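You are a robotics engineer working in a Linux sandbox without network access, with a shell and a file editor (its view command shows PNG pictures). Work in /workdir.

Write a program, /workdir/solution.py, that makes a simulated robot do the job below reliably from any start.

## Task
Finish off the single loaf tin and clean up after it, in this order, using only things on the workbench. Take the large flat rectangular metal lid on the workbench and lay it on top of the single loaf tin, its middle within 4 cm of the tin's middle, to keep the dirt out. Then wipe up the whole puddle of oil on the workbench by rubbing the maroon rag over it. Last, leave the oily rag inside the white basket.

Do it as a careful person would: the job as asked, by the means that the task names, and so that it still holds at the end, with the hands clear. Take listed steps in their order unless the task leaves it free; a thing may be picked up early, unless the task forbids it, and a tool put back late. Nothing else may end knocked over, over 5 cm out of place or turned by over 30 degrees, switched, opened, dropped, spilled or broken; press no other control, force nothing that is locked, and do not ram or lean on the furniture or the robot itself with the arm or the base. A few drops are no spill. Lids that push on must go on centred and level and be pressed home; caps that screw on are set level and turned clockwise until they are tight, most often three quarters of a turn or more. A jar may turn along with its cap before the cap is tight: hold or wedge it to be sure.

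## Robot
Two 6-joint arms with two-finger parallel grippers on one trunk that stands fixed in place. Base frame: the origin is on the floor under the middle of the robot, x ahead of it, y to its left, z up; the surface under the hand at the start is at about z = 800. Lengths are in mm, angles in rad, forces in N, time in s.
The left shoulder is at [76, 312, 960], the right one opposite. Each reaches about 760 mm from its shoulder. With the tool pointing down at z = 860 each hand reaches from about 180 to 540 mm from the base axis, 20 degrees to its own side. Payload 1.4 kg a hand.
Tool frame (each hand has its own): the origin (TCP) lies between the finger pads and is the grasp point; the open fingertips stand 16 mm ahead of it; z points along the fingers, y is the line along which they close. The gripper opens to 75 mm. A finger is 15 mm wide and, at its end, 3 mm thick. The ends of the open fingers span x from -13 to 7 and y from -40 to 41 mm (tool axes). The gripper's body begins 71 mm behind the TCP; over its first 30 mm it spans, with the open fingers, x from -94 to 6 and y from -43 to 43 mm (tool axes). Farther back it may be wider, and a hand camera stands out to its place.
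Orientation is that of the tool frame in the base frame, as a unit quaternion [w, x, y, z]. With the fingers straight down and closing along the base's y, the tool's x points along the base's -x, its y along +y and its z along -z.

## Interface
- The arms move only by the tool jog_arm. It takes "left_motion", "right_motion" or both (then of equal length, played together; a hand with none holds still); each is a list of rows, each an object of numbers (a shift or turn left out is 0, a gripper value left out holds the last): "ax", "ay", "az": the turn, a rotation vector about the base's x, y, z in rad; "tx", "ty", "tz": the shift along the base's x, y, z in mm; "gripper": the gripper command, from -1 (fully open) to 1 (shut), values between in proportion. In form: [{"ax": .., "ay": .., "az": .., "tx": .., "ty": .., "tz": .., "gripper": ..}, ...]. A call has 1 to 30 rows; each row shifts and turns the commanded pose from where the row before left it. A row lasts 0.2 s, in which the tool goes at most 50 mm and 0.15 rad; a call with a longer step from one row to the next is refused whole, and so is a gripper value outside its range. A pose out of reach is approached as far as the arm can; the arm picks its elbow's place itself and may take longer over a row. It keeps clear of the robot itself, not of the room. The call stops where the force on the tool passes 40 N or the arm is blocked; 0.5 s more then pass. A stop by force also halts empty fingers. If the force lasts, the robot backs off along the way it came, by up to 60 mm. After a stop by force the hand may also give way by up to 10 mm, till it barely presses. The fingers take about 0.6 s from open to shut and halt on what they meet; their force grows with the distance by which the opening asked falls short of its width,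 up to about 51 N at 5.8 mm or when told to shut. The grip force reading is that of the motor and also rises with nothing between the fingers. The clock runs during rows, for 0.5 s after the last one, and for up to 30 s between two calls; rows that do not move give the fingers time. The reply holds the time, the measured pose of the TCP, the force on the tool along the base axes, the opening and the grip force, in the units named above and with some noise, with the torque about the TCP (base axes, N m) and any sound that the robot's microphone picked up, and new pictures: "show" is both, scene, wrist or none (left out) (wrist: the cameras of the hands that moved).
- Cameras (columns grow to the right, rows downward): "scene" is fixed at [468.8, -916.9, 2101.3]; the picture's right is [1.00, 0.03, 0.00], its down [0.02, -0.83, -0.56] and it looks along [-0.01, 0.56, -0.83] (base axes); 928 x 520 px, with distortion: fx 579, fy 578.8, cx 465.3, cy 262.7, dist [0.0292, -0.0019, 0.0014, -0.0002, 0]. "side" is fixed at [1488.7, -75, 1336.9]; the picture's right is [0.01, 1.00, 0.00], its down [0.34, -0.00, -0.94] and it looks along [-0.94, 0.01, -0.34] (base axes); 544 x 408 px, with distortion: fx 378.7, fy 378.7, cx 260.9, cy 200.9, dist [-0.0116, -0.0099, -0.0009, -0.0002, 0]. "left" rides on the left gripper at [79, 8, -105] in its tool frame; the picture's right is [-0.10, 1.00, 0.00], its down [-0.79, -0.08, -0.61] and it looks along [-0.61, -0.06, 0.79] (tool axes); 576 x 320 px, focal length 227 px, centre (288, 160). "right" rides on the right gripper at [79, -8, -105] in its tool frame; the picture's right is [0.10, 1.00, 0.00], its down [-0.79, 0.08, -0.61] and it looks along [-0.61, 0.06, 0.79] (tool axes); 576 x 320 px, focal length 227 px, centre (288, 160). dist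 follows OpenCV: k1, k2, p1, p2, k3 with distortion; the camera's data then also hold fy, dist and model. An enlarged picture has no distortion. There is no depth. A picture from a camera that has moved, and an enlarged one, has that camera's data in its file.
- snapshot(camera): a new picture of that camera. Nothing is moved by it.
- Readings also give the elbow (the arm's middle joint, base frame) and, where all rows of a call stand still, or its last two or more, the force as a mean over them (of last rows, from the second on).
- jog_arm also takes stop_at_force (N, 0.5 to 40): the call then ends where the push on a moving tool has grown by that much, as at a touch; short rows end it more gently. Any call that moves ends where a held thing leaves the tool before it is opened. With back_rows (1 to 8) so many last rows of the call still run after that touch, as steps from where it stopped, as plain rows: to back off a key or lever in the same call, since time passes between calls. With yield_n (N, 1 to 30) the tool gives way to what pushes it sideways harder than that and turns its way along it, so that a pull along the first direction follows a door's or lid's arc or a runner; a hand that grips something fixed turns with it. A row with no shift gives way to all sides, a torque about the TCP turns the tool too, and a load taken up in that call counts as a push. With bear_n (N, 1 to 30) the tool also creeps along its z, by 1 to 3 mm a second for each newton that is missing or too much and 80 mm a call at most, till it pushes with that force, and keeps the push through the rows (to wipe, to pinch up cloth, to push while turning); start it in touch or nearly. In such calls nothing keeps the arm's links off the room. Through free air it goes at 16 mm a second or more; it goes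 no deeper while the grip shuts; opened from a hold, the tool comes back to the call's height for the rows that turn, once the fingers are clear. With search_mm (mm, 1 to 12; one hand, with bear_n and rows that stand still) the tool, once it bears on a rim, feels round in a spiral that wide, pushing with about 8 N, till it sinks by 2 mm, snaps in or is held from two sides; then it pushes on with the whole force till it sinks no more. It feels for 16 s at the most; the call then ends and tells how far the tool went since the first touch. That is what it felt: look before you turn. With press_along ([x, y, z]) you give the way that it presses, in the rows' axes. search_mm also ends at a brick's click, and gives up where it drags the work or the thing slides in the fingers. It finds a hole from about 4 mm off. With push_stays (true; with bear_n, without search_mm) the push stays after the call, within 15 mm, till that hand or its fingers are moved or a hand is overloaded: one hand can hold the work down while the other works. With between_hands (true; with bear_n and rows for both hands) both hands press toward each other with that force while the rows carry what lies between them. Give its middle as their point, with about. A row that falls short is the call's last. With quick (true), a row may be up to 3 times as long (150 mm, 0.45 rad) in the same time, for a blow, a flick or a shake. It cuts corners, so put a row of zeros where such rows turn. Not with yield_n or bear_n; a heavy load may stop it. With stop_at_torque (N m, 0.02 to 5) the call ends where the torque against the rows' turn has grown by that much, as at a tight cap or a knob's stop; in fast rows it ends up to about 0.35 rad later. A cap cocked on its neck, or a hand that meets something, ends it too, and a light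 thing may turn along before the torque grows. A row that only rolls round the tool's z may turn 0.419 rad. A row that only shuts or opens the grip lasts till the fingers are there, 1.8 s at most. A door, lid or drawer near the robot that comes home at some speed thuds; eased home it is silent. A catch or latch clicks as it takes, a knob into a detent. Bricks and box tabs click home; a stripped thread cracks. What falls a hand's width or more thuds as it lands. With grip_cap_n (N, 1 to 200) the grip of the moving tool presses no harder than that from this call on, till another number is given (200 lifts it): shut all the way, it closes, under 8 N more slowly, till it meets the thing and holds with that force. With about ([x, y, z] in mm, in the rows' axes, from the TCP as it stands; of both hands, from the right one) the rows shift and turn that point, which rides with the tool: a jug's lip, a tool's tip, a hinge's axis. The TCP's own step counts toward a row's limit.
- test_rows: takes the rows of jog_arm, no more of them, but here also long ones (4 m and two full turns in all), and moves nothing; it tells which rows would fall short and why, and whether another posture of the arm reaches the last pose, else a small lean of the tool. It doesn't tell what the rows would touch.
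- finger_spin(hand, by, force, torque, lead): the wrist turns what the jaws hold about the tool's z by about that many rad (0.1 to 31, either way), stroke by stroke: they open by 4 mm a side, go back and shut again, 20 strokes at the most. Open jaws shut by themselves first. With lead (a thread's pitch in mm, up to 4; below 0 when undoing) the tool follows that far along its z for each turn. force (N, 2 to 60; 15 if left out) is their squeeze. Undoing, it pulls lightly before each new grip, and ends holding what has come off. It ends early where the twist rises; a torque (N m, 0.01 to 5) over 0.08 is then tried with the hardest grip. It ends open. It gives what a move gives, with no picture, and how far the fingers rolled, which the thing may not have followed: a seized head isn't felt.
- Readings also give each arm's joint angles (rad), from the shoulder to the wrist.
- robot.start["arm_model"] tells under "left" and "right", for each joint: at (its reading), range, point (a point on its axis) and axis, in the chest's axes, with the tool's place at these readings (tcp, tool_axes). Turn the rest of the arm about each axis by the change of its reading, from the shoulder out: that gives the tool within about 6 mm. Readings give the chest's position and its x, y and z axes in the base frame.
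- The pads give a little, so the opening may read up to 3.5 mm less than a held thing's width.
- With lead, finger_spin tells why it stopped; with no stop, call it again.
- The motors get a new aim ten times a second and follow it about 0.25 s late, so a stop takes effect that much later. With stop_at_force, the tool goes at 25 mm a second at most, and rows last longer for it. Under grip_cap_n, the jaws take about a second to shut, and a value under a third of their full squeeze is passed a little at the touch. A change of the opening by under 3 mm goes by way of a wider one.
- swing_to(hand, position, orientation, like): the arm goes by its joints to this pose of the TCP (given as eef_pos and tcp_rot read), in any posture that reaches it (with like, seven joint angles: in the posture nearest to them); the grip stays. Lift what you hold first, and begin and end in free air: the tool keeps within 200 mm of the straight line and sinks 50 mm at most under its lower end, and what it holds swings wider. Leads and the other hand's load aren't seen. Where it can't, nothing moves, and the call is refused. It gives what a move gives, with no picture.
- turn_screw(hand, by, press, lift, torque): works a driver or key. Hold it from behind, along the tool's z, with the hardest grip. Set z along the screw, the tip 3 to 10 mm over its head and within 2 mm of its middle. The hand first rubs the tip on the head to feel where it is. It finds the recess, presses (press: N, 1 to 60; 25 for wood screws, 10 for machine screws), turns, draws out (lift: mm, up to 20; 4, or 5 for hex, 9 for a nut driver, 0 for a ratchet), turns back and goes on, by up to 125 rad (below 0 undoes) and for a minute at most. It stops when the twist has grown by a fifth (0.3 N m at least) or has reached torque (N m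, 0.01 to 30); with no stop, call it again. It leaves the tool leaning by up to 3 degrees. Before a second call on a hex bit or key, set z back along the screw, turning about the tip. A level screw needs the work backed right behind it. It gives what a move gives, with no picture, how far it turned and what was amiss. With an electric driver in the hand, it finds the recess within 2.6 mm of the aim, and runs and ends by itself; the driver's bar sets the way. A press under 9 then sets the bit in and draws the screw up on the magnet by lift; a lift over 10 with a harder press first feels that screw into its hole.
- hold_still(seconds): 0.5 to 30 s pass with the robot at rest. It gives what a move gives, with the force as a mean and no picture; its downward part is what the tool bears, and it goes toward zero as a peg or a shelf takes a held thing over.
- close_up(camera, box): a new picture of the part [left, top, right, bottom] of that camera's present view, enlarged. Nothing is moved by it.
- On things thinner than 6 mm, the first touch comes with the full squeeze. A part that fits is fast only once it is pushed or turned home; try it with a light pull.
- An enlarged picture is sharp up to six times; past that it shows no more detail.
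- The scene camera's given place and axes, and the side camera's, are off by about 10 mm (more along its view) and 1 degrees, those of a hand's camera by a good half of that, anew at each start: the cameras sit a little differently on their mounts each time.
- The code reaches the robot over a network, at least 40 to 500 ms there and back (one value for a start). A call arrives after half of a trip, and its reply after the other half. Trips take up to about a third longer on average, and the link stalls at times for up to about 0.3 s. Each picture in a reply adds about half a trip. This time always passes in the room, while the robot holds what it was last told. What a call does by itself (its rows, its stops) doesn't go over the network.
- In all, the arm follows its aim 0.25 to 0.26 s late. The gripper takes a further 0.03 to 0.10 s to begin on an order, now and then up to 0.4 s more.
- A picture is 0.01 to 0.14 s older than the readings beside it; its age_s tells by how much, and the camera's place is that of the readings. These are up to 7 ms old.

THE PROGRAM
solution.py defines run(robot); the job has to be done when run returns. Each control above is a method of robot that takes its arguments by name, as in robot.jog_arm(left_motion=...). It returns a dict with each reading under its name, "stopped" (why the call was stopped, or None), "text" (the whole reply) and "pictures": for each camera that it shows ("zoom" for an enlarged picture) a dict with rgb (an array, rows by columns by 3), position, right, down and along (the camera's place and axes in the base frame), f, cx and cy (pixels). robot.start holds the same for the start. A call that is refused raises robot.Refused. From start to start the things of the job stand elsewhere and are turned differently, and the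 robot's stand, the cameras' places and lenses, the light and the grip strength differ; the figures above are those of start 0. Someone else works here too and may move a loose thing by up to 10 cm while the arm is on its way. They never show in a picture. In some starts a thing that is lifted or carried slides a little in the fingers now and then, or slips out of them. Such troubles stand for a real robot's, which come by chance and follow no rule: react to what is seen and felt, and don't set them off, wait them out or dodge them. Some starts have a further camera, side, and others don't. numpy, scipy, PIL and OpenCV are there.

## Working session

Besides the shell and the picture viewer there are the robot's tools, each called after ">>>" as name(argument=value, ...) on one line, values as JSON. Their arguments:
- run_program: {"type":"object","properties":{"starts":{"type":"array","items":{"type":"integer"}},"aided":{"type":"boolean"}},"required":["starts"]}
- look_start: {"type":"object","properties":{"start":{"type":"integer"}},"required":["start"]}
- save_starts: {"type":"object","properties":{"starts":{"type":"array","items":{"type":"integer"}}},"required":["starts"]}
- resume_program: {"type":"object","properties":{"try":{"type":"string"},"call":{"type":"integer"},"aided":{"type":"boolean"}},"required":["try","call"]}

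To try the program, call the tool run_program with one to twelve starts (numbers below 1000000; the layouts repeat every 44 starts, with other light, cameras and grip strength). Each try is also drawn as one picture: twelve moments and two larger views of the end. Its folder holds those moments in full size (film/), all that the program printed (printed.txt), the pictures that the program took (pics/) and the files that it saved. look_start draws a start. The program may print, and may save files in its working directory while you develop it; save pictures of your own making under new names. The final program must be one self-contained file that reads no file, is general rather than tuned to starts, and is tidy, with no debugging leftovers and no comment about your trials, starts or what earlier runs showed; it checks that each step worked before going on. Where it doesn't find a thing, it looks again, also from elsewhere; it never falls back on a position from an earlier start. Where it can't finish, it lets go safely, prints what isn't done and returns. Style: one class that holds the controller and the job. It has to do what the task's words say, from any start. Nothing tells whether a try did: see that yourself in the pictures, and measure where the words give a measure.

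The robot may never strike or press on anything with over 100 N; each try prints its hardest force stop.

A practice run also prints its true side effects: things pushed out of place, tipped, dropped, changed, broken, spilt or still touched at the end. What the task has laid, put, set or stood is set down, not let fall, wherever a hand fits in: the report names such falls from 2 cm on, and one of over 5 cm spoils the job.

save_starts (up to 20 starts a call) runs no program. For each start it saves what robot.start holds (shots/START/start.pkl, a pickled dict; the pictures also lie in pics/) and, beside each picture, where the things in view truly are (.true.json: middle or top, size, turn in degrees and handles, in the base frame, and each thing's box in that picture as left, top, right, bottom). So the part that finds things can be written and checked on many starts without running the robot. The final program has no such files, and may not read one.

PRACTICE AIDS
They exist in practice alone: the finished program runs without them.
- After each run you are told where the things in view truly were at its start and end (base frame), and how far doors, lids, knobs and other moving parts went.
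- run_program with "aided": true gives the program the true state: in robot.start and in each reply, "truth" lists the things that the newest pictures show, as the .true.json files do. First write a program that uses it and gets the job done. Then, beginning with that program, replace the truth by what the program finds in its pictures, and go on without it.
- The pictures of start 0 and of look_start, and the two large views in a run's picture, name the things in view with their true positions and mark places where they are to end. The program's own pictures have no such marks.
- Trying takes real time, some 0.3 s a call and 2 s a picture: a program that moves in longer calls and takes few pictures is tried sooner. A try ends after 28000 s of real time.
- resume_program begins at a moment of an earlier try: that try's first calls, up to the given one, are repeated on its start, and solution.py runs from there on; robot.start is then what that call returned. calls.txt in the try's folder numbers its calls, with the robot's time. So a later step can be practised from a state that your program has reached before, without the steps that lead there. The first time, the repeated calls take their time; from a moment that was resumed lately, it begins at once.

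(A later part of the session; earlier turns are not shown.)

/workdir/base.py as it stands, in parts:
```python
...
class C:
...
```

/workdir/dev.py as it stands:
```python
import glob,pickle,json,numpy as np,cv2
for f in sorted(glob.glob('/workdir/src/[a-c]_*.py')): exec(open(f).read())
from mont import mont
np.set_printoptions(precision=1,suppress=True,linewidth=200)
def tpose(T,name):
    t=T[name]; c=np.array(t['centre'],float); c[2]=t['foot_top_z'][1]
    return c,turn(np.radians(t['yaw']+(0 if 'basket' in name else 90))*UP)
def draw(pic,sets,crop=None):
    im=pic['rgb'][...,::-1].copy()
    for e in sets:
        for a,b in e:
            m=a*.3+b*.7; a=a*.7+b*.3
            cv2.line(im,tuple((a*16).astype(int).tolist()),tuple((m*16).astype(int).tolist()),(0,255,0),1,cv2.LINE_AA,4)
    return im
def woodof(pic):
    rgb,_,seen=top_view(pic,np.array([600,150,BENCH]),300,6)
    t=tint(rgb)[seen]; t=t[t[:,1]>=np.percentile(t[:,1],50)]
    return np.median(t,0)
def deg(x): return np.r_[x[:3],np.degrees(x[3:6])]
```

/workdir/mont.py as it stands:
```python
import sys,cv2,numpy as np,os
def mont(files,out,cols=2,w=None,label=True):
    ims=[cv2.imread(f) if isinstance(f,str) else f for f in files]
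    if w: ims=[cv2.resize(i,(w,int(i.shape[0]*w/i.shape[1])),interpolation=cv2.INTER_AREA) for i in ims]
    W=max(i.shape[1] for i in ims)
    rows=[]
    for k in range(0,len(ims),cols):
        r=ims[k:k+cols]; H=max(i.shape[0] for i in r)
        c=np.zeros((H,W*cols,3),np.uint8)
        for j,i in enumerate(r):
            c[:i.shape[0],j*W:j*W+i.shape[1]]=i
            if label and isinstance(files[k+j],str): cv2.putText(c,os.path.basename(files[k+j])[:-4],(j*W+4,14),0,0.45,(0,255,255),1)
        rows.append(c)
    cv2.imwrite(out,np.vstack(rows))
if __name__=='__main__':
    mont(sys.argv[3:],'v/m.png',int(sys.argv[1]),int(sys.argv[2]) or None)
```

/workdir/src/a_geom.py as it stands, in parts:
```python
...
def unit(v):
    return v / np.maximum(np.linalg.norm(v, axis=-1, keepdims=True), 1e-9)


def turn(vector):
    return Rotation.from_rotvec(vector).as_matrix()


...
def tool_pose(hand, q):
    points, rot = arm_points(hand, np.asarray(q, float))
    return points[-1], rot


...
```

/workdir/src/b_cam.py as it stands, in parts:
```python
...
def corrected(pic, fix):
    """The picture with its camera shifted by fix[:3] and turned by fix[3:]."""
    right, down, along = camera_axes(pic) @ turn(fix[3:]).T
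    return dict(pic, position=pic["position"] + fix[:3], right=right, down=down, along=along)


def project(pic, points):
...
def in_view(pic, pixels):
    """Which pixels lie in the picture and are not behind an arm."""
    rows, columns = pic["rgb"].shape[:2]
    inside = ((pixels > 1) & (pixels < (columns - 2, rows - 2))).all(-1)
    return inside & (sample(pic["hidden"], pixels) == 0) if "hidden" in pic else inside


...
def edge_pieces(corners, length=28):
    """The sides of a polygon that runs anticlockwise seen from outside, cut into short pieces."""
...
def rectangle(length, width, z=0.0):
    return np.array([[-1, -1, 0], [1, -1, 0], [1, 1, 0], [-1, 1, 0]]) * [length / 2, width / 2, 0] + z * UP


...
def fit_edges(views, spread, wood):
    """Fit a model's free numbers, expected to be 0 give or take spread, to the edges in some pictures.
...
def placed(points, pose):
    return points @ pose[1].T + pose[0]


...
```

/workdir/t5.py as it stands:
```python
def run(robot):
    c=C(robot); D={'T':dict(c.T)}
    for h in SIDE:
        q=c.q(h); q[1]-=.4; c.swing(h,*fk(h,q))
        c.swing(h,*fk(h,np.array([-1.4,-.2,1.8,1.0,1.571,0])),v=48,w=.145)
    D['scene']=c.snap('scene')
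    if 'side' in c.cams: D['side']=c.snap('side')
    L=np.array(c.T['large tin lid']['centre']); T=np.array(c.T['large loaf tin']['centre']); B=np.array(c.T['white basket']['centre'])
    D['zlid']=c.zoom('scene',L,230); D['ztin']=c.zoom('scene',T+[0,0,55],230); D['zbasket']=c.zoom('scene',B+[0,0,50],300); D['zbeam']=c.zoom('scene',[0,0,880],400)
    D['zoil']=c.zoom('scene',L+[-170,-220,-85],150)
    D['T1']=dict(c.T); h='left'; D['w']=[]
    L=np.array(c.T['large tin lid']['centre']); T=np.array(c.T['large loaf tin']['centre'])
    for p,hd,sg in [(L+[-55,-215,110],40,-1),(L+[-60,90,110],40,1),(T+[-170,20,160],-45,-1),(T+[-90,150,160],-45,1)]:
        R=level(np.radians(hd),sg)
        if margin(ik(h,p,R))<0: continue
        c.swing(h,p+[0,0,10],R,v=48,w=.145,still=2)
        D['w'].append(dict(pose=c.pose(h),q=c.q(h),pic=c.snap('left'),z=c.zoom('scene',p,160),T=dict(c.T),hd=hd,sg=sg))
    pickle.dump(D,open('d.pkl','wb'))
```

View /workdir/v/m.png

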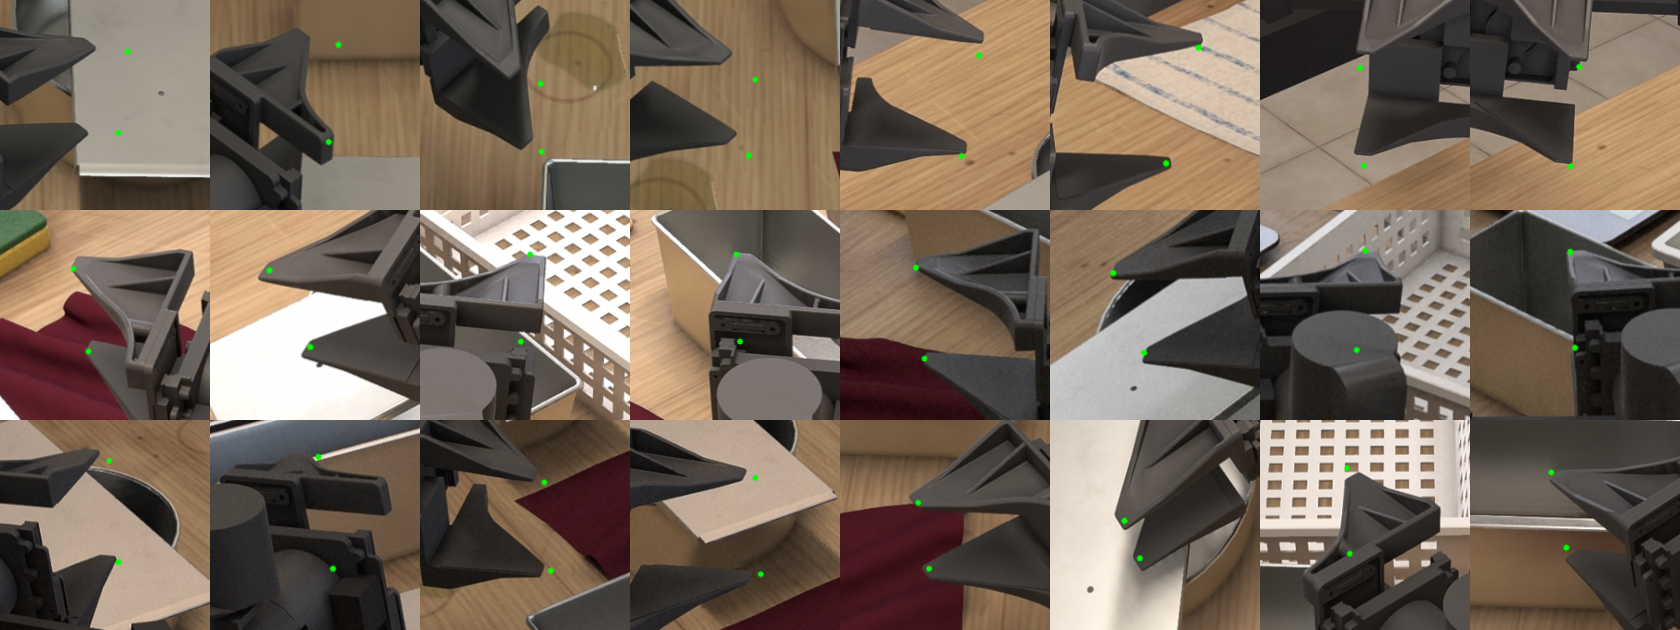

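```bash
cd /workdir; cat > x.py <<'E'
from dev import *
from scipy.optimize import least_squares
ims=[]
for n in (0,1,3,5,7,8):
    D=pickle.load(open(f'v/d{n}.pkl','rb')); wood=woodof(D['scene'])
    ML=placed(edge_pieces(rectangle(*LID[:2]),15),tpose(D['T'],'large tin lid'));MT=placed(edge_pieces(rectangle(*TIN[:2]),15),tpose(D['T'],'large loaf tin'));MB=placed(edge_pieces(rectangle(*BASKET[:2])),tpose(D['T'],'white basket'))
    O=[]
    for i,w in enumerate(D['w']):
        p,R=w['pose']; M=ML if i<2 else np.vstack([MT,MB]); pic=w['pic']
        f=lambda x:project(pic,(M-p-x[:3])@turn(x[3:])+p)
        x,sd,sh=fit_edges([(pic,f)],[12,12,12,.05,.05,.05],wood)
        u=f(x); ok=in_view(pic,u).all(1); a=unit(u[:,1]-u[:,0]); O.append((w,M[ok],u[ok],np.stack([-a[:,1],a[:,0]],-1)[ok]))
    S=np.r_[np.radians([1,1,1,3,3,3]),6,6,6,np.radians([.6]*3),np.radians([.3]*24)]
    def res(y):
        r=[y]; y=y*S
        for i,(w,M,u,nr) in enumerate(O):
            p,R=w['pose']; p1,R1=tool_pose('left',w['q']+y[:6]+y[12+6*i:18+6*i])
            loc=((M-p1)@R1-y[6:9])@turn(y[9:12])
            r.append(((project(w['pic'],loc@R.T+p)-u).mean(1)*nr).sum(1)/1.5)
        return np.concatenate(r)
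    s=least_squares(res,np.zeros(36)); y=s.x*S
    print(n,'cost',round(s.cost,1),'dq',np.degrees(y[:6]),'he',deg(y[6:12])); print(np.degrees(y[12:]).reshape(4,6).round(1).tolist())
    w=D['w'][2]; p,R=w['pose']; im=w['pic']['rgb'][...,::-1].copy(); print('   cam',(w['pic']['position']-p)@R,w['pic']['f'],(w['pic']['along']@R*100))
    im=cv2.resize(im,None,fx=3,fy=3,interpolation=cv2.INTER_CUBIC)
    for s in (-1,1):
        t=np.array([0,37.5*s,16.]); u=project(w['pic'],p+R@t)*3+1; cv2.circle(im,tuple(u.astype(int).tolist()),3,(0,255,0),-1)
        u=project(w['pic'],p+R@((t-y[6:9])@turn(y[9:12])))*3+1; cv2.circle(im,tuple(u.astype(int).tolist()),3,(0,0,255),-1)
    ims.append(im[300:560,560:1180])
mont(ims,'v/m.png',3)
E
time python3 x.py
```

```text
0 cost 62.3 dq [ 1.9 -1.5  2.5 -4.5  3.9 -2.7] he [-3.5 -2.2  6.5 -0.4  0.7  0.1]
[[0.1, -0.2, 0.5, -0.2, 0.5, 0.4], [-0.6, 0.0, 0.7, -0.1, 0.3, -0.0], [0.3, -0.5, 0.1, -0.2, -0.5, 0.5], [0.3, 0.5, -1.0, 0.4, -0.2, -0.9]]
   cam [  80.4    6.5 -104.9] 226.8 [-61.   -5.9  79. ]
1 cost 65.2 dq [-0.1 -1.   2.3 -2.4 -1.   2.5] he [-1.3  2.3 -0.7 -0.5  1.  -0.1]
[[-0.3, 0.1, -0.6, -0.3, -0.2, 0.5], [-0.2, -0.1, 0.1, 0.1, -0.3, -0.5], [-0.2, 0.0, 0.2, 0.3, 0.1, 1.2], [0.7, -0.1, 0.5, -0.1, 0.4, -1.2]]
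   cam [  78.6    7.1 -104.5] 226.8 [-61.   -5.9  79. ]
3 cost 16.8 dq [-0.5 -1.5  1.6 -1.1 -1.8  0.8] he [-4.5 10.4  3.5 -0.1 -0.3 -0.1]
[[-0.3, -0.0, 0.1, -0.0, -0.1, 0.3], [-0.0, -0.1, 0.1, -0.1, 0.1, 0.2], [-0.2, -0.2, 0.4, -0.0, 0.1, -0.2], [0.5, 0.2, -0.4, 0.1, -0.1, -0.2]]
   cam [  78.4    6.9 -103.9] 226.8 [-60.8  -6.   79.2]
5 cost 7.7 dq [-0.3 -0.9  0.8  0.3 -1.1 -1. ] he [ 0.6  4.9 -8.8  0.5 -0.2  0. ]
[[-0.3, 0.1, -0.1, -0.0, -0.2, 0.1], [0.2, -0.0, 0.0, -0.1, 0.0, 0.2], [-0.3, -0.1, 0.2, 0.0, 0.2, -0.1], [0.4, -0.0, -0.0, 0.0, -0.0, -0.3]]
   cam [  78.3    6.4 -104.5] 226.8 [-61.1  -6.   79. ]
7 cost 22.3 dq [-0.2 -0.3  0.2 -0.6  0.1  2.6] he [-11.   -2.7   1.3  -0.    0.1  -0.1]
[[-0.2, 0.0, -0.0, 0.0, 0.3, -0.1], [-0.3, -0.2, -0.1, -0.1, 0.2, 0.1], [0.1, 0.4, -0.0, 0.3, -0.2, 0.8], [0.4, -0.2, 0.2, -0.2, -0.2, -0.8]]
   cam [  79.7    7.1 -104.7] 226.8 [-60.9  -5.9  79.1]
8 cost 36.7 dq [-0.7 -1.1  2.6 -1.2 -2.4 -0.7] he [-3.9  4.1  2.8  0.3  0.3 -0. ]
[[0.0, -0.2, 0.0, -0.2, -0.6, 0.6], [0.4, 0.1, 0.1, 0.1, -0.1, 0.1], [-0.3, -0.2, 0.1, -0.1, 0.6, -0.2], [-0.2, 0.2, -0.1, 0.3, 0.1, -0.5]]
   cam [  80.     6.9 -105.4] 226.8 [-61.   -5.9  79. ]
real	0m2.613s
user	0m4.457s
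sys	0m0.203s
```

View /workdir/v/m.png

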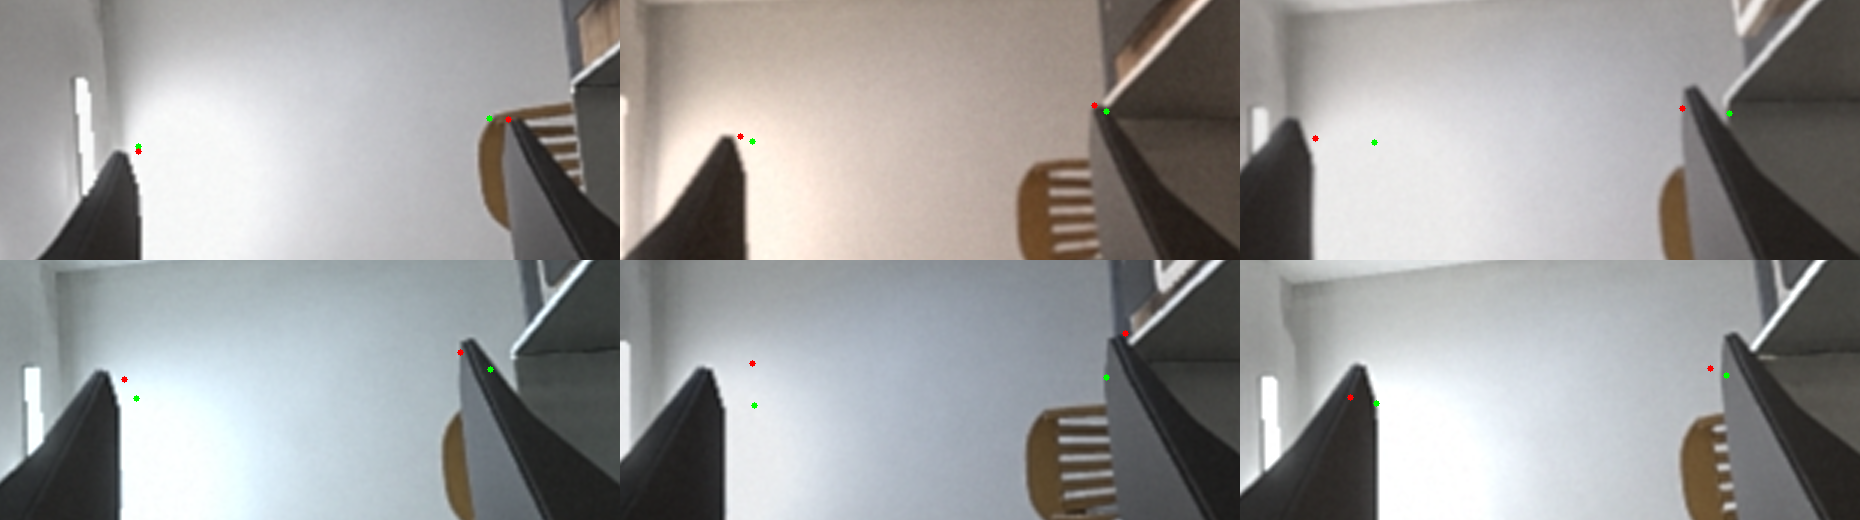

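```bash
cd /workdir; cat > x.py <<'E'
from dev import *
from scipy.optimize import least_squares
def local(pic,p,R):
    return dict(pic,position=(pic['position']-p)@R,right=pic['right']@R,down=pic['down']@R,along=pic['along']@R)
def tips(pic):
    g=cv2.GaussianBlur(pic['rgb'][...,0].astype(np.float32),(0,0),.5); out=[]
    for s in (-1,1):
        u=project(pic,[0,39*s,16]).astype(int); w=g[u[1]-30:u[1]+40,u[0]-35:u[0]+35]
        m=(w<(np.percentile(w,4)+np.median(w[:30]))/2).astype(np.uint8); n,l,st,_=cv2.connectedComponentsWithStats(m); k=1+st[1:,4].argmax()
        ys,xs=np.nonzero(l==k); y=ys.min(); out.append([xs[ys<=y+1].mean()+u[0]-35,y-.5+u[1]-30])
    return np.array(out)
A=[];C=[]
for f in glob.glob('shots/*/start.pkl'):
    s=pickle.load(open(f,'rb')); w=s['left_tcp_rot']; pic=local(s['pictures']['left'],np.array(s['left_eef_pos']),Rotation.from_quat(w[1:]+w[:1]).as_matrix())
    A.append(tips(pic)); C.append(pic['position'])
A=np.array(A); d=A[:,1]-A[:,0]; ok=(abs(d[:,0]-130)<14)&(abs(d[:,1]+10)<5); print(ok.sum(),A[ok].mean(0),A[ok].std(0),d[ok].std(0),np.mean(C,0),np.std(C,0))
pic['position']=np.mean(C,0)
t=least_squares(lambda x:(project(pic,[[x[0],-x[2],x[1]],[x[0],x[2],x[1]]])-A[ok].mean(0)).ravel().tolist()+[(x[2]-39.2)*3],[0,16,39]); print(t.x,t.fun)
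T=np.array([[t.x[0],-t.x[2],t.x[1]],[t.x[0],t.x[2],t.x[1]]])
D=pickle.load(open('v/d8.pkl','rb')); ims=[]
for i,s in ((2,-1),(3,1)):
    w=D['w'][i]; pic=local(w['pic'],*w['pose'])
    if i==2: u=tips(pic); f=least_squares(lambda x:(project(pic,T-x)-u).ravel(),[0,0,0]); print(f.x,f.fun); P0=pic['position']+f.x
    pic['position']=P0
    m=(pic['rgb'].mean(2)<95).astype(np.uint8); m[:100]=0; m[255:]=0
    if s<0: m[:,290:]=0; m[:,:100]=0
    else: m[:,:300]=0; m[:,500:]=0
    c=max(cv2.findContours(m,0,1)[0],key=len); c=cv2.approxPolyDP(c,1.0,True)[:,0]
    for u in c:
        d=pic['along']+(u[0]-288)/pic['f']*pic['right']+(u[1]-160)/pic['f']*pic['down']
        print(u,'x=4:',P0+d*(4-P0[0])/d[0],'pad:',P0+d*(37.5*s-P0[1])/d[1])
E
python3 x.py
```

```text
28 [[224.  139.8]
 [350.9 128.9]] [[6.3 4.9]
 [6.1 5.2]] [6.3 0.8] [  79.     8.  -105.8] [0.9 0.8 0.2]
[ 6.7 13.7 39.1] [ 0.6 -0.   0.8 -0.1 -0.2]
[-18.7  -8.5  16.8] [-0.6 -7.3  0.6  7. ]
[227 136] x=4: [  4.  -38.    9.3] pad: [  4.8 -37.5   8. ]
[225 135] x=4: [  4.  -39.3  10.5] pad: [  6.7 -37.5   5.8]
[199 168] x=4: [  4.  -44.8 -15.1] pad: [ 13.6 -37.5 -27.4]
[194 171] x=4: [  4.  -46.3 -16.8] pad: [ 15.3 -37.5 -31. ]
[169 194] x=4: [  4.  -51.7 -29.4] pad: [ 20.2 -37.5 -46.1]
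[154 210] x=4: [  4.  -53.9 -36.8] pad: [ 22.  -37.5 -53. ]
[149 212] x=4: [  4.  -55.4 -37.5] pad: [ 23.  -37.5 -54.5]
[130 231] x=4: [  4. -58. -45.] pad: [ 24.8 -37.5 -60.8]
[121 245] x=4: [  4.  -58.  -49.9] pad: [ 24.8 -37.5 -63.9]
[121 249] x=4: [  4.  -57.1 -51.3] pad: [ 24.3 -37.5 -64.5]
[126 254] x=4: [  4.  -54.6 -53. ] pad: [ 22.4 -37.5 -64.5]
[230 254] x=4: [  4.  -23.3 -54.8] pad: [-33.5 -37.5 -32.7]
[231 149] x=4: [  4.  -33.5  -2.7] pad: [ -3.2 -37.5   8. ]
[300 201] x=4: [  4.   -3.2 -37.1] pad: [ 1465.2    37.5 -1348.9]
[300 254] x=4: [  4.   -4.  -55.8] pad: [1004.1   37.5 -626.1]
[478 254] x=4: [  4.   40.2 -58.3] pad: [  7.7  37.5 -60.3]
[478 252] x=4: [  4.   40.5 -57.8] pad: [  8.1  37.5 -60. ]
[468 239] x=4: [  4.   40.4 -54.1] pad: [  7.9  37.5 -56.4]
[463 235] x=4: [  4.   39.8 -52.9] pad: [  7.2  37.5 -54.9]
[464 233] x=4: [  4.   40.4 -52.3] pad: [  8.   37.5 -54.8]
[443 204] x=4: [  4.   40.3 -42.1] pad: [  7.8  37.5 -45.2]
[375 152] x=4: [  4.   28.5 -13.4] pad: [-13.2  37.5   9.2]
[351 125] x=4: [ 4.  23.8  9.9] pad: [-26.9  37.5  62.9]
[348 126] x=4: [ 4.  22.2  9.2] pad: [-32.8  37.5  71.9]
[347 141] x=4: [ 4.  19.1 -3.8] pad: [-46.9  37.5  71.6]
[361 239] x=4: [  4.   13.1 -52.4] pad: [-91.7  37.5   8. ]
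[356 241] x=4: [  4.   11.6 -52.9] pad: [-108.9   37.5   17.3]
[303 243] x=4: [  4.   -3.  -52.6] pad: [ 1658.9    37.5 -1089.2]
[301 241] x=4: [  4.   -3.5 -52. ] pad: [1220.5   37.5 -827.9]
[301 231] x=4: [  4.   -3.4 -48.7] pad: [1316.1   37.5 -960.4]
[307 231] x=4: [  4.   -1.6 -48.8] pad: [ 67739.5     37.5 -46976.5]
[305 213] x=4: [  4.   -1.8 -42.2] pad: [ 9877.8    37.5 -8022.9]
[306 211] x=4: [  4.   -1.4 -41.4] pad: [-16473.6     37.5  13498. ]
[303 213] x=4: [  4.   -2.4 -42.2] pad: [ 2673.9    37.5 -2202.5]
[300 212] x=4: [  4.   -3.4 -41.7] pad: [ 1314.7    37.5 -1113. ]
```

```bash
cd /workdir && ls && ls src v runs | head -150 && cat src/a_geom.py src/b_cam.py
```

```text
base.py
dev.py
k3.py
k4.py
kin.py
kin2.py
mont.py
ov.py
pics
runs
shots
solution.py
src
start0
t1.py
t2.py
t3.py
t4.py
t5.py
v
x.py
runs:
003_start0
004_start0
005_start0
006_start0
007_start0
008_start0
009_start0
010_start0
010_start1
010_start3
010_start5
010_start7
010_start8

src:
a_geom.py
b_cam.py

v:
d0.pkl
d1.pkl
d3.pkl
d5.pkl
d7.pkl
d8.pkl
m.png
m2.png
ov0.png
ov1.png
ov2.png
ov3.png
ov4.png
ov5.png
"""Lay the lid on the loaf tin, wipe up the oil with the rag, and leave the rag in the basket."""
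import cv2
import numpy as np
from scipy.spatial.transform import Rotation

X, Y, UP = np.eye(3)

# Sizes of the things, in mm. A thing's own x runs along its length.
BENCH = 800.0
LID = (336.0, 128.0, 10.0)
LID_TAB = 12.0
TIN = (318.0, 120.0, 110.0)
BASKET = (360.0, 340.0, 100.0)
ROUND_TIN = (105.0, 80.0)

# The robot: the beam that carries the arms, and the arms' links and joint ranges.
BEAM = np.array([[-80.0, -430.0, 800.0], [160.0, 430.0, 860.0]])
SIDE = {"left": 1, "right": -1}
UPPER_ARM, FOREARM, FOREARM_BEND, WRIST, HAND, HAND_OFFSET = 264.0, 252.2, 0.24, 74.0, 166.3, 44.1
LIMITS = np.array([[-2.58, 3.02], [-1.536, 2.059], [0.3, 3.054], [-1.536, 1.536], [0.035, 3.107], [-2.059, 2.059]])


# ---------------------------------------------------------------- geometry

def unit(v):
    return v / np.maximum(np.linalg.norm(v, axis=-1, keepdims=True), 1e-9)


def turn(vector):
    return Rotation.from_rotvec(vector).as_matrix()


def turn_vector(rot):
    return Rotation.from_matrix(rot).as_rotvec()


def heading(v):
    return np.arctan2(v[1], v[0])


def arm_base(hand):
    return np.array([60.0, 300.0 * SIDE[hand], 960.0])


def arm_points(hand, q):
    """Shoulder, elbow, the two wrist joints and the TCP, and the tool's axes, at joint angles q."""
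    out, across, _ = turn(-SIDE[hand] * q[0] * UP).T

    def along(angle):
        return np.sin(angle) * out + np.cos(angle) * UP

    pitch, yaw = q[1:4].sum(), SIDE[hand] * (q[4] - np.pi / 2)
    z = np.cos(yaw) * along(pitch) + np.sin(yaw) * across
    x = turn(-SIDE[hand] * q[5] * z) @ along(pitch + np.pi / 2)
    links = [arm_base(hand) + 20 * out, UPPER_ARM * along(q[1]), FOREARM * along(q[1] + q[2] - FOREARM_BEND),
             WRIST * along(pitch), HAND * z + HAND_OFFSET * x]
    return np.cumsum(links, axis=0), np.column_stack([x, np.cross(z, x), z])


def tool_pose(hand, q):
    points, rot = arm_points(hand, np.asarray(q, float))
    return points[-1], rot


def joints_for(hand, pos, rot):
    """Joint angles for a tool pose; beyond reach the elbow's angle comes out below its range."""
    wrist = pos - HAND * rot[:, 2] - HAND_OFFSET * rot[:, 0] - arm_base(hand)
    swing = heading(wrist)
    out, across = np.array([[np.cos(swing), np.sin(swing), 0], [-np.sin(swing), np.cos(swing), 0]])
    z = rot[:, 2]
    pitch = np.arctan2(z @ out, z[2]) % (2 * np.pi)
    yaw = np.arcsin(np.clip(z @ across, -1, 1))
    far, high = wrist @ out - 20 - WRIST * np.sin(pitch), wrist[2] - WRIST * np.cos(pitch)
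    cosine = (far ** 2 + high ** 2 - UPPER_ARM ** 2 - FOREARM ** 2) / (2 * UPPER_ARM * FOREARM)
    bend = np.arccos(max(cosine, -1)) if cosine < 1 else 1 - cosine
    shoulder = np.arctan2(far, high) - np.arctan2(FOREARM * np.sin(bend), UPPER_ARM + FOREARM * np.cos(bend))
    elbow = bend + FOREARM_BEND
    unrolled = np.cos(pitch) * out - np.sin(pitch) * UP
    roll = np.arctan2(-unrolled @ rot[:, 1], unrolled @ rot[:, 0])
    side = SIDE[hand]
    return np.array([-side * swing, shoulder, elbow, pitch - shoulder - elbow, np.pi / 2 + side * yaw, -side * roll])


def leeway(hand, pos, rot):
    """How far the nearest joint is from its end at this pose, in rad; negative if out of reach."""
    q = joints_for(hand, pos, rot)
    return min((q - LIMITS[:, 0]).min(), (LIMITS[:, 1] - q).min())


# ---------------------------------------------------------------- cameras

def camera_axes(pic):
    return np.array([pic["right"], pic["down"], pic["along"]])


def corrected(pic, fix):
    """The picture with its camera shifted by fix[:3] and turned by fix[3:]."""
    right, down, along = camera_axes(pic) @ turn(fix[3:]).T
    return dict(pic, position=pic["position"] + fix[:3], right=right, down=down, along=along)


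def project(pic, points):
    seen = (np.asarray(points, float) - pic["position"]) @ camera_axes(pic).T
    x, y = np.moveaxis(np.clip(seen[..., :2] / np.maximum(seen[..., 2:], 1), -2.5, 2.5), -1, 0)
    k1, k2, p1, p2, k3 = pic.get("dist", np.zeros(5))
    r = np.minimum(x * x + y * y, 2)
    gain = 1 + r * (k1 + r * (k2 + r * k3))
    x, y = x * gain + 2 * p1 * x * y + p2 * (r + 2 * x * x), y * gain + p1 * (r + 2 * y * y) + 2 * p2 * x * y
    return np.stack([pic["cx"] + pic["f"] * x, pic["cy"] + pic.get("fy", pic["f"]) * y], -1)


def sample(image, pixels):
    return cv2.remap(image, pixels.astype(np.float32), None, cv2.INTER_LINEAR, borderMode=cv2.BORDER_REPLICATE)


def in_view(pic, pixels):
    """Which pixels lie in the picture and are not behind an arm."""
    rows, columns = pic["rgb"].shape[:2]
    inside = ((pixels > 1) & (pixels < (columns - 2, rows - 2))).all(-1)
    return inside & (sample(pic["hidden"], pixels) == 0) if "hidden" in pic else inside


def top_view(pic, middle, span, step):
    """The level plane through middle seen from above: its colours, its points and which of them are seen."""
    offsets = np.arange(-span, span + 1, step)
    points = middle + offsets[None, :, None] * X + offsets[:, None, None] * Y
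    pixels = project(pic, points)
    blur = 0.35 * step * pic["f"] / np.linalg.norm(middle - pic["position"])
    image = cv2.GaussianBlur(pic["rgb"].astype(np.float32), (0, 0), max(blur, 0.3))
    return sample(image, pixels), points, in_view(pic, pixels)


def tint(rgb):
    """Log ratios red to green and green to blue, which shade leaves alone."""
    return -np.diff(np.log(rgb + 8.0), axis=-1)


def greyness(rgb, wood):
    """1 for metal, white and black, 0 for wood and cloth; wood is the bench's tint."""
    return np.clip((wood.sum() - tint(rgb).sum(-1) - 0.1) / 0.12, 0, 1)


def edge_pieces(corners, length=28):
    """The sides of a polygon that runs anticlockwise seen from outside, cut into short pieces."""
    pieces = []
    for a, b in zip(corners, np.roll(corners, -1, axis=0)):
        cuts = a + np.linspace(0.04, 0.96, max(2, round(np.linalg.norm(b - a) / length)) + 1)[:, None] * (b - a)
        pieces += zip(cuts, cuts[1:])
    return np.array(pieces)


def rectangle(length, width, z=0.0):
    return np.array([[-1, -1, 0], [1, -1, 0], [1, 1, 0], [-1, 1, 0]]) * [length / 2, width / 2, 0] + z * UP


def edges_near(pic, ends, reach, wood):
    """Beside each projected piece: its outward normal, and offsets and weights of edges that are grey inside."""
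    along = unit(ends[:, 1] - ends[:, 0])
    normal = np.stack([-along[:, 1], along[:, 0]], -1)
    offsets = np.arange(-reach - 3, reach + 4)
    image = cv2.GaussianBlur(pic["rgb"].astype(np.float32), (0, 0), 0.8)
    lines = [(ends[:, 0] * (1 - t) + ends[:, 1] * t)[:, None] + offsets[:, None] * normal[:, None]
             for t in np.linspace(0.1, 0.9, 7)]
    profile = np.mean([sample(image, line) for line in lines], axis=0)
    grey = greyness(profile, wood)
    level = np.log(profile.mean(-1) + 25)
    contrast = np.hypot(np.gradient(level, axis=1), 1.5 * np.gradient(tint(profile + 17).sum(-1), axis=1))
    before, here, after = contrast[:, 2:-4], contrast[:, 3:-3], contrast[:, 4:-2]
    peak = (here > before) & (here >= after) & in_view(pic, lines[3])[:, 3:-3]
    weight = peak * here ** 2 / (here ** 2 + 0.03 ** 2) * (0.1 + 0.9 * grey[:, 1:-5]) * (1 - 0.4 * grey[:, 6:])
    offset = offsets[3:-3] + np.clip(0.5 * (after - before) / np.maximum(2 * here - before - after, 1e-9), -1, 1)
    best = np.argsort(-weight, axis=1)[:, :10]
    return normal, np.take_along_axis(offset, best, 1), np.take_along_axis(weight, best, 1)


def fit_edges(views, spread, wood):
    """Fit a model's free numbers, expected to be 0 give or take spread, to the edges in some pictures.

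    views holds pairs of a picture and a function that draws the model's edge pieces in it.
    Returns the numbers, their uncertainty, and for each view the share of seen pieces that lie on an edge.
    """
    spread = np.asarray(spread, float)
    count = len(spread)
    state = np.zeros(count)
    for wide in (True, False):
        slopes, offsets, weights, seen = [], [], [], []
        for pic, draw in views:
            ends = draw(state * spread)
            moves = np.stack([(draw((state + 0.01 * e) * spread) - ends).mean(1) * 100 for e in np.eye(count)], -1)
            reach = int(np.clip(2.5 * np.median(np.linalg.norm(moves, axis=(1, 2))), 8, 110)) if wide else 8
            normal, offset, weight = edges_near(pic, ends, reach, wood)
            slopes.append(np.einsum("ni,nik->nk", normal, moves))
            offsets.append(offset + (slopes[-1] @ state)[:, None])
            weights.append(weight)
            seen.append(in_view(pic, ends).all(1))
        slope, offset, weight = map(np.concatenate, (slopes, offsets, weights))

        def agreement(states, width):
            return weight * np.exp(-0.5 * ((offset - (states @ slope.T)[..., None]) / width) ** 2)

        def ranked(states, width):
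            return states[np.argsort(0.25 * (states ** 2).sum(1) - agreement(states, width).max(2).sum(1))]

        states = state[None]
        if wide:
            guesses = np.random.default_rng(0).normal(size=(1500, count))
            states = np.vstack([states, ranked(guesses, 5)[:60]])
        for width in (8, 6, 4, 3, 2, 1.5, 1.2) if wide else (2, 1.5, 1.2, 1, 1):
            match = agreement(states, width)
            trust = match.max(2) / (0.15 + match.max(2)) / width ** 2
            target = (match ** 2 * offset).sum(2) / ((match ** 2).sum(2) + 1e-12)
            stiffness = (slope.T * trust[:, None]) @ slope + np.eye(count)
            states = np.linalg.solve(stiffness, ((trust * target) @ slope)[..., None])[..., 0]
        state = ranked(states, 1.2)[0]
    found = np.split(agreement(state[None], 1.5)[0].max(1) > 0.25, np.cumsum([len(s) for s in seen])[:-1])
    shares = [(f & s).sum() / max(s.sum(), 0.4 * len(s)) for f, s in zip(found, seen)]
    return state * spread, np.sqrt(np.diag(np.linalg.inv(stiffness[0]))) * spread, shares


def box_outline(pic, low, high, length):
    """Edge pieces along the silhouette of a box that is square to the base's axes."""
    corners = np.array([[x, y, z] for x in (low[0], high[0]) for y in (low[1], high[1]) for z in (low[2], high[2])])
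    seen = (corners - pic["position"]) @ camera_axes(pic).T
    hull = cv2.convexHull((seen[:, :2] / seen[:, 2:]).astype(np.float32), clockwise=True, returnPoints=False)
    return edge_pieces(corners[hull[:, 0]], length)


def placed(points, pose):
    return points @ pose[1].T + pose[0]


def nudged(pose, change):
    return pose[0] + change[:3], turn(change[3:6]) @ pose[1]
```

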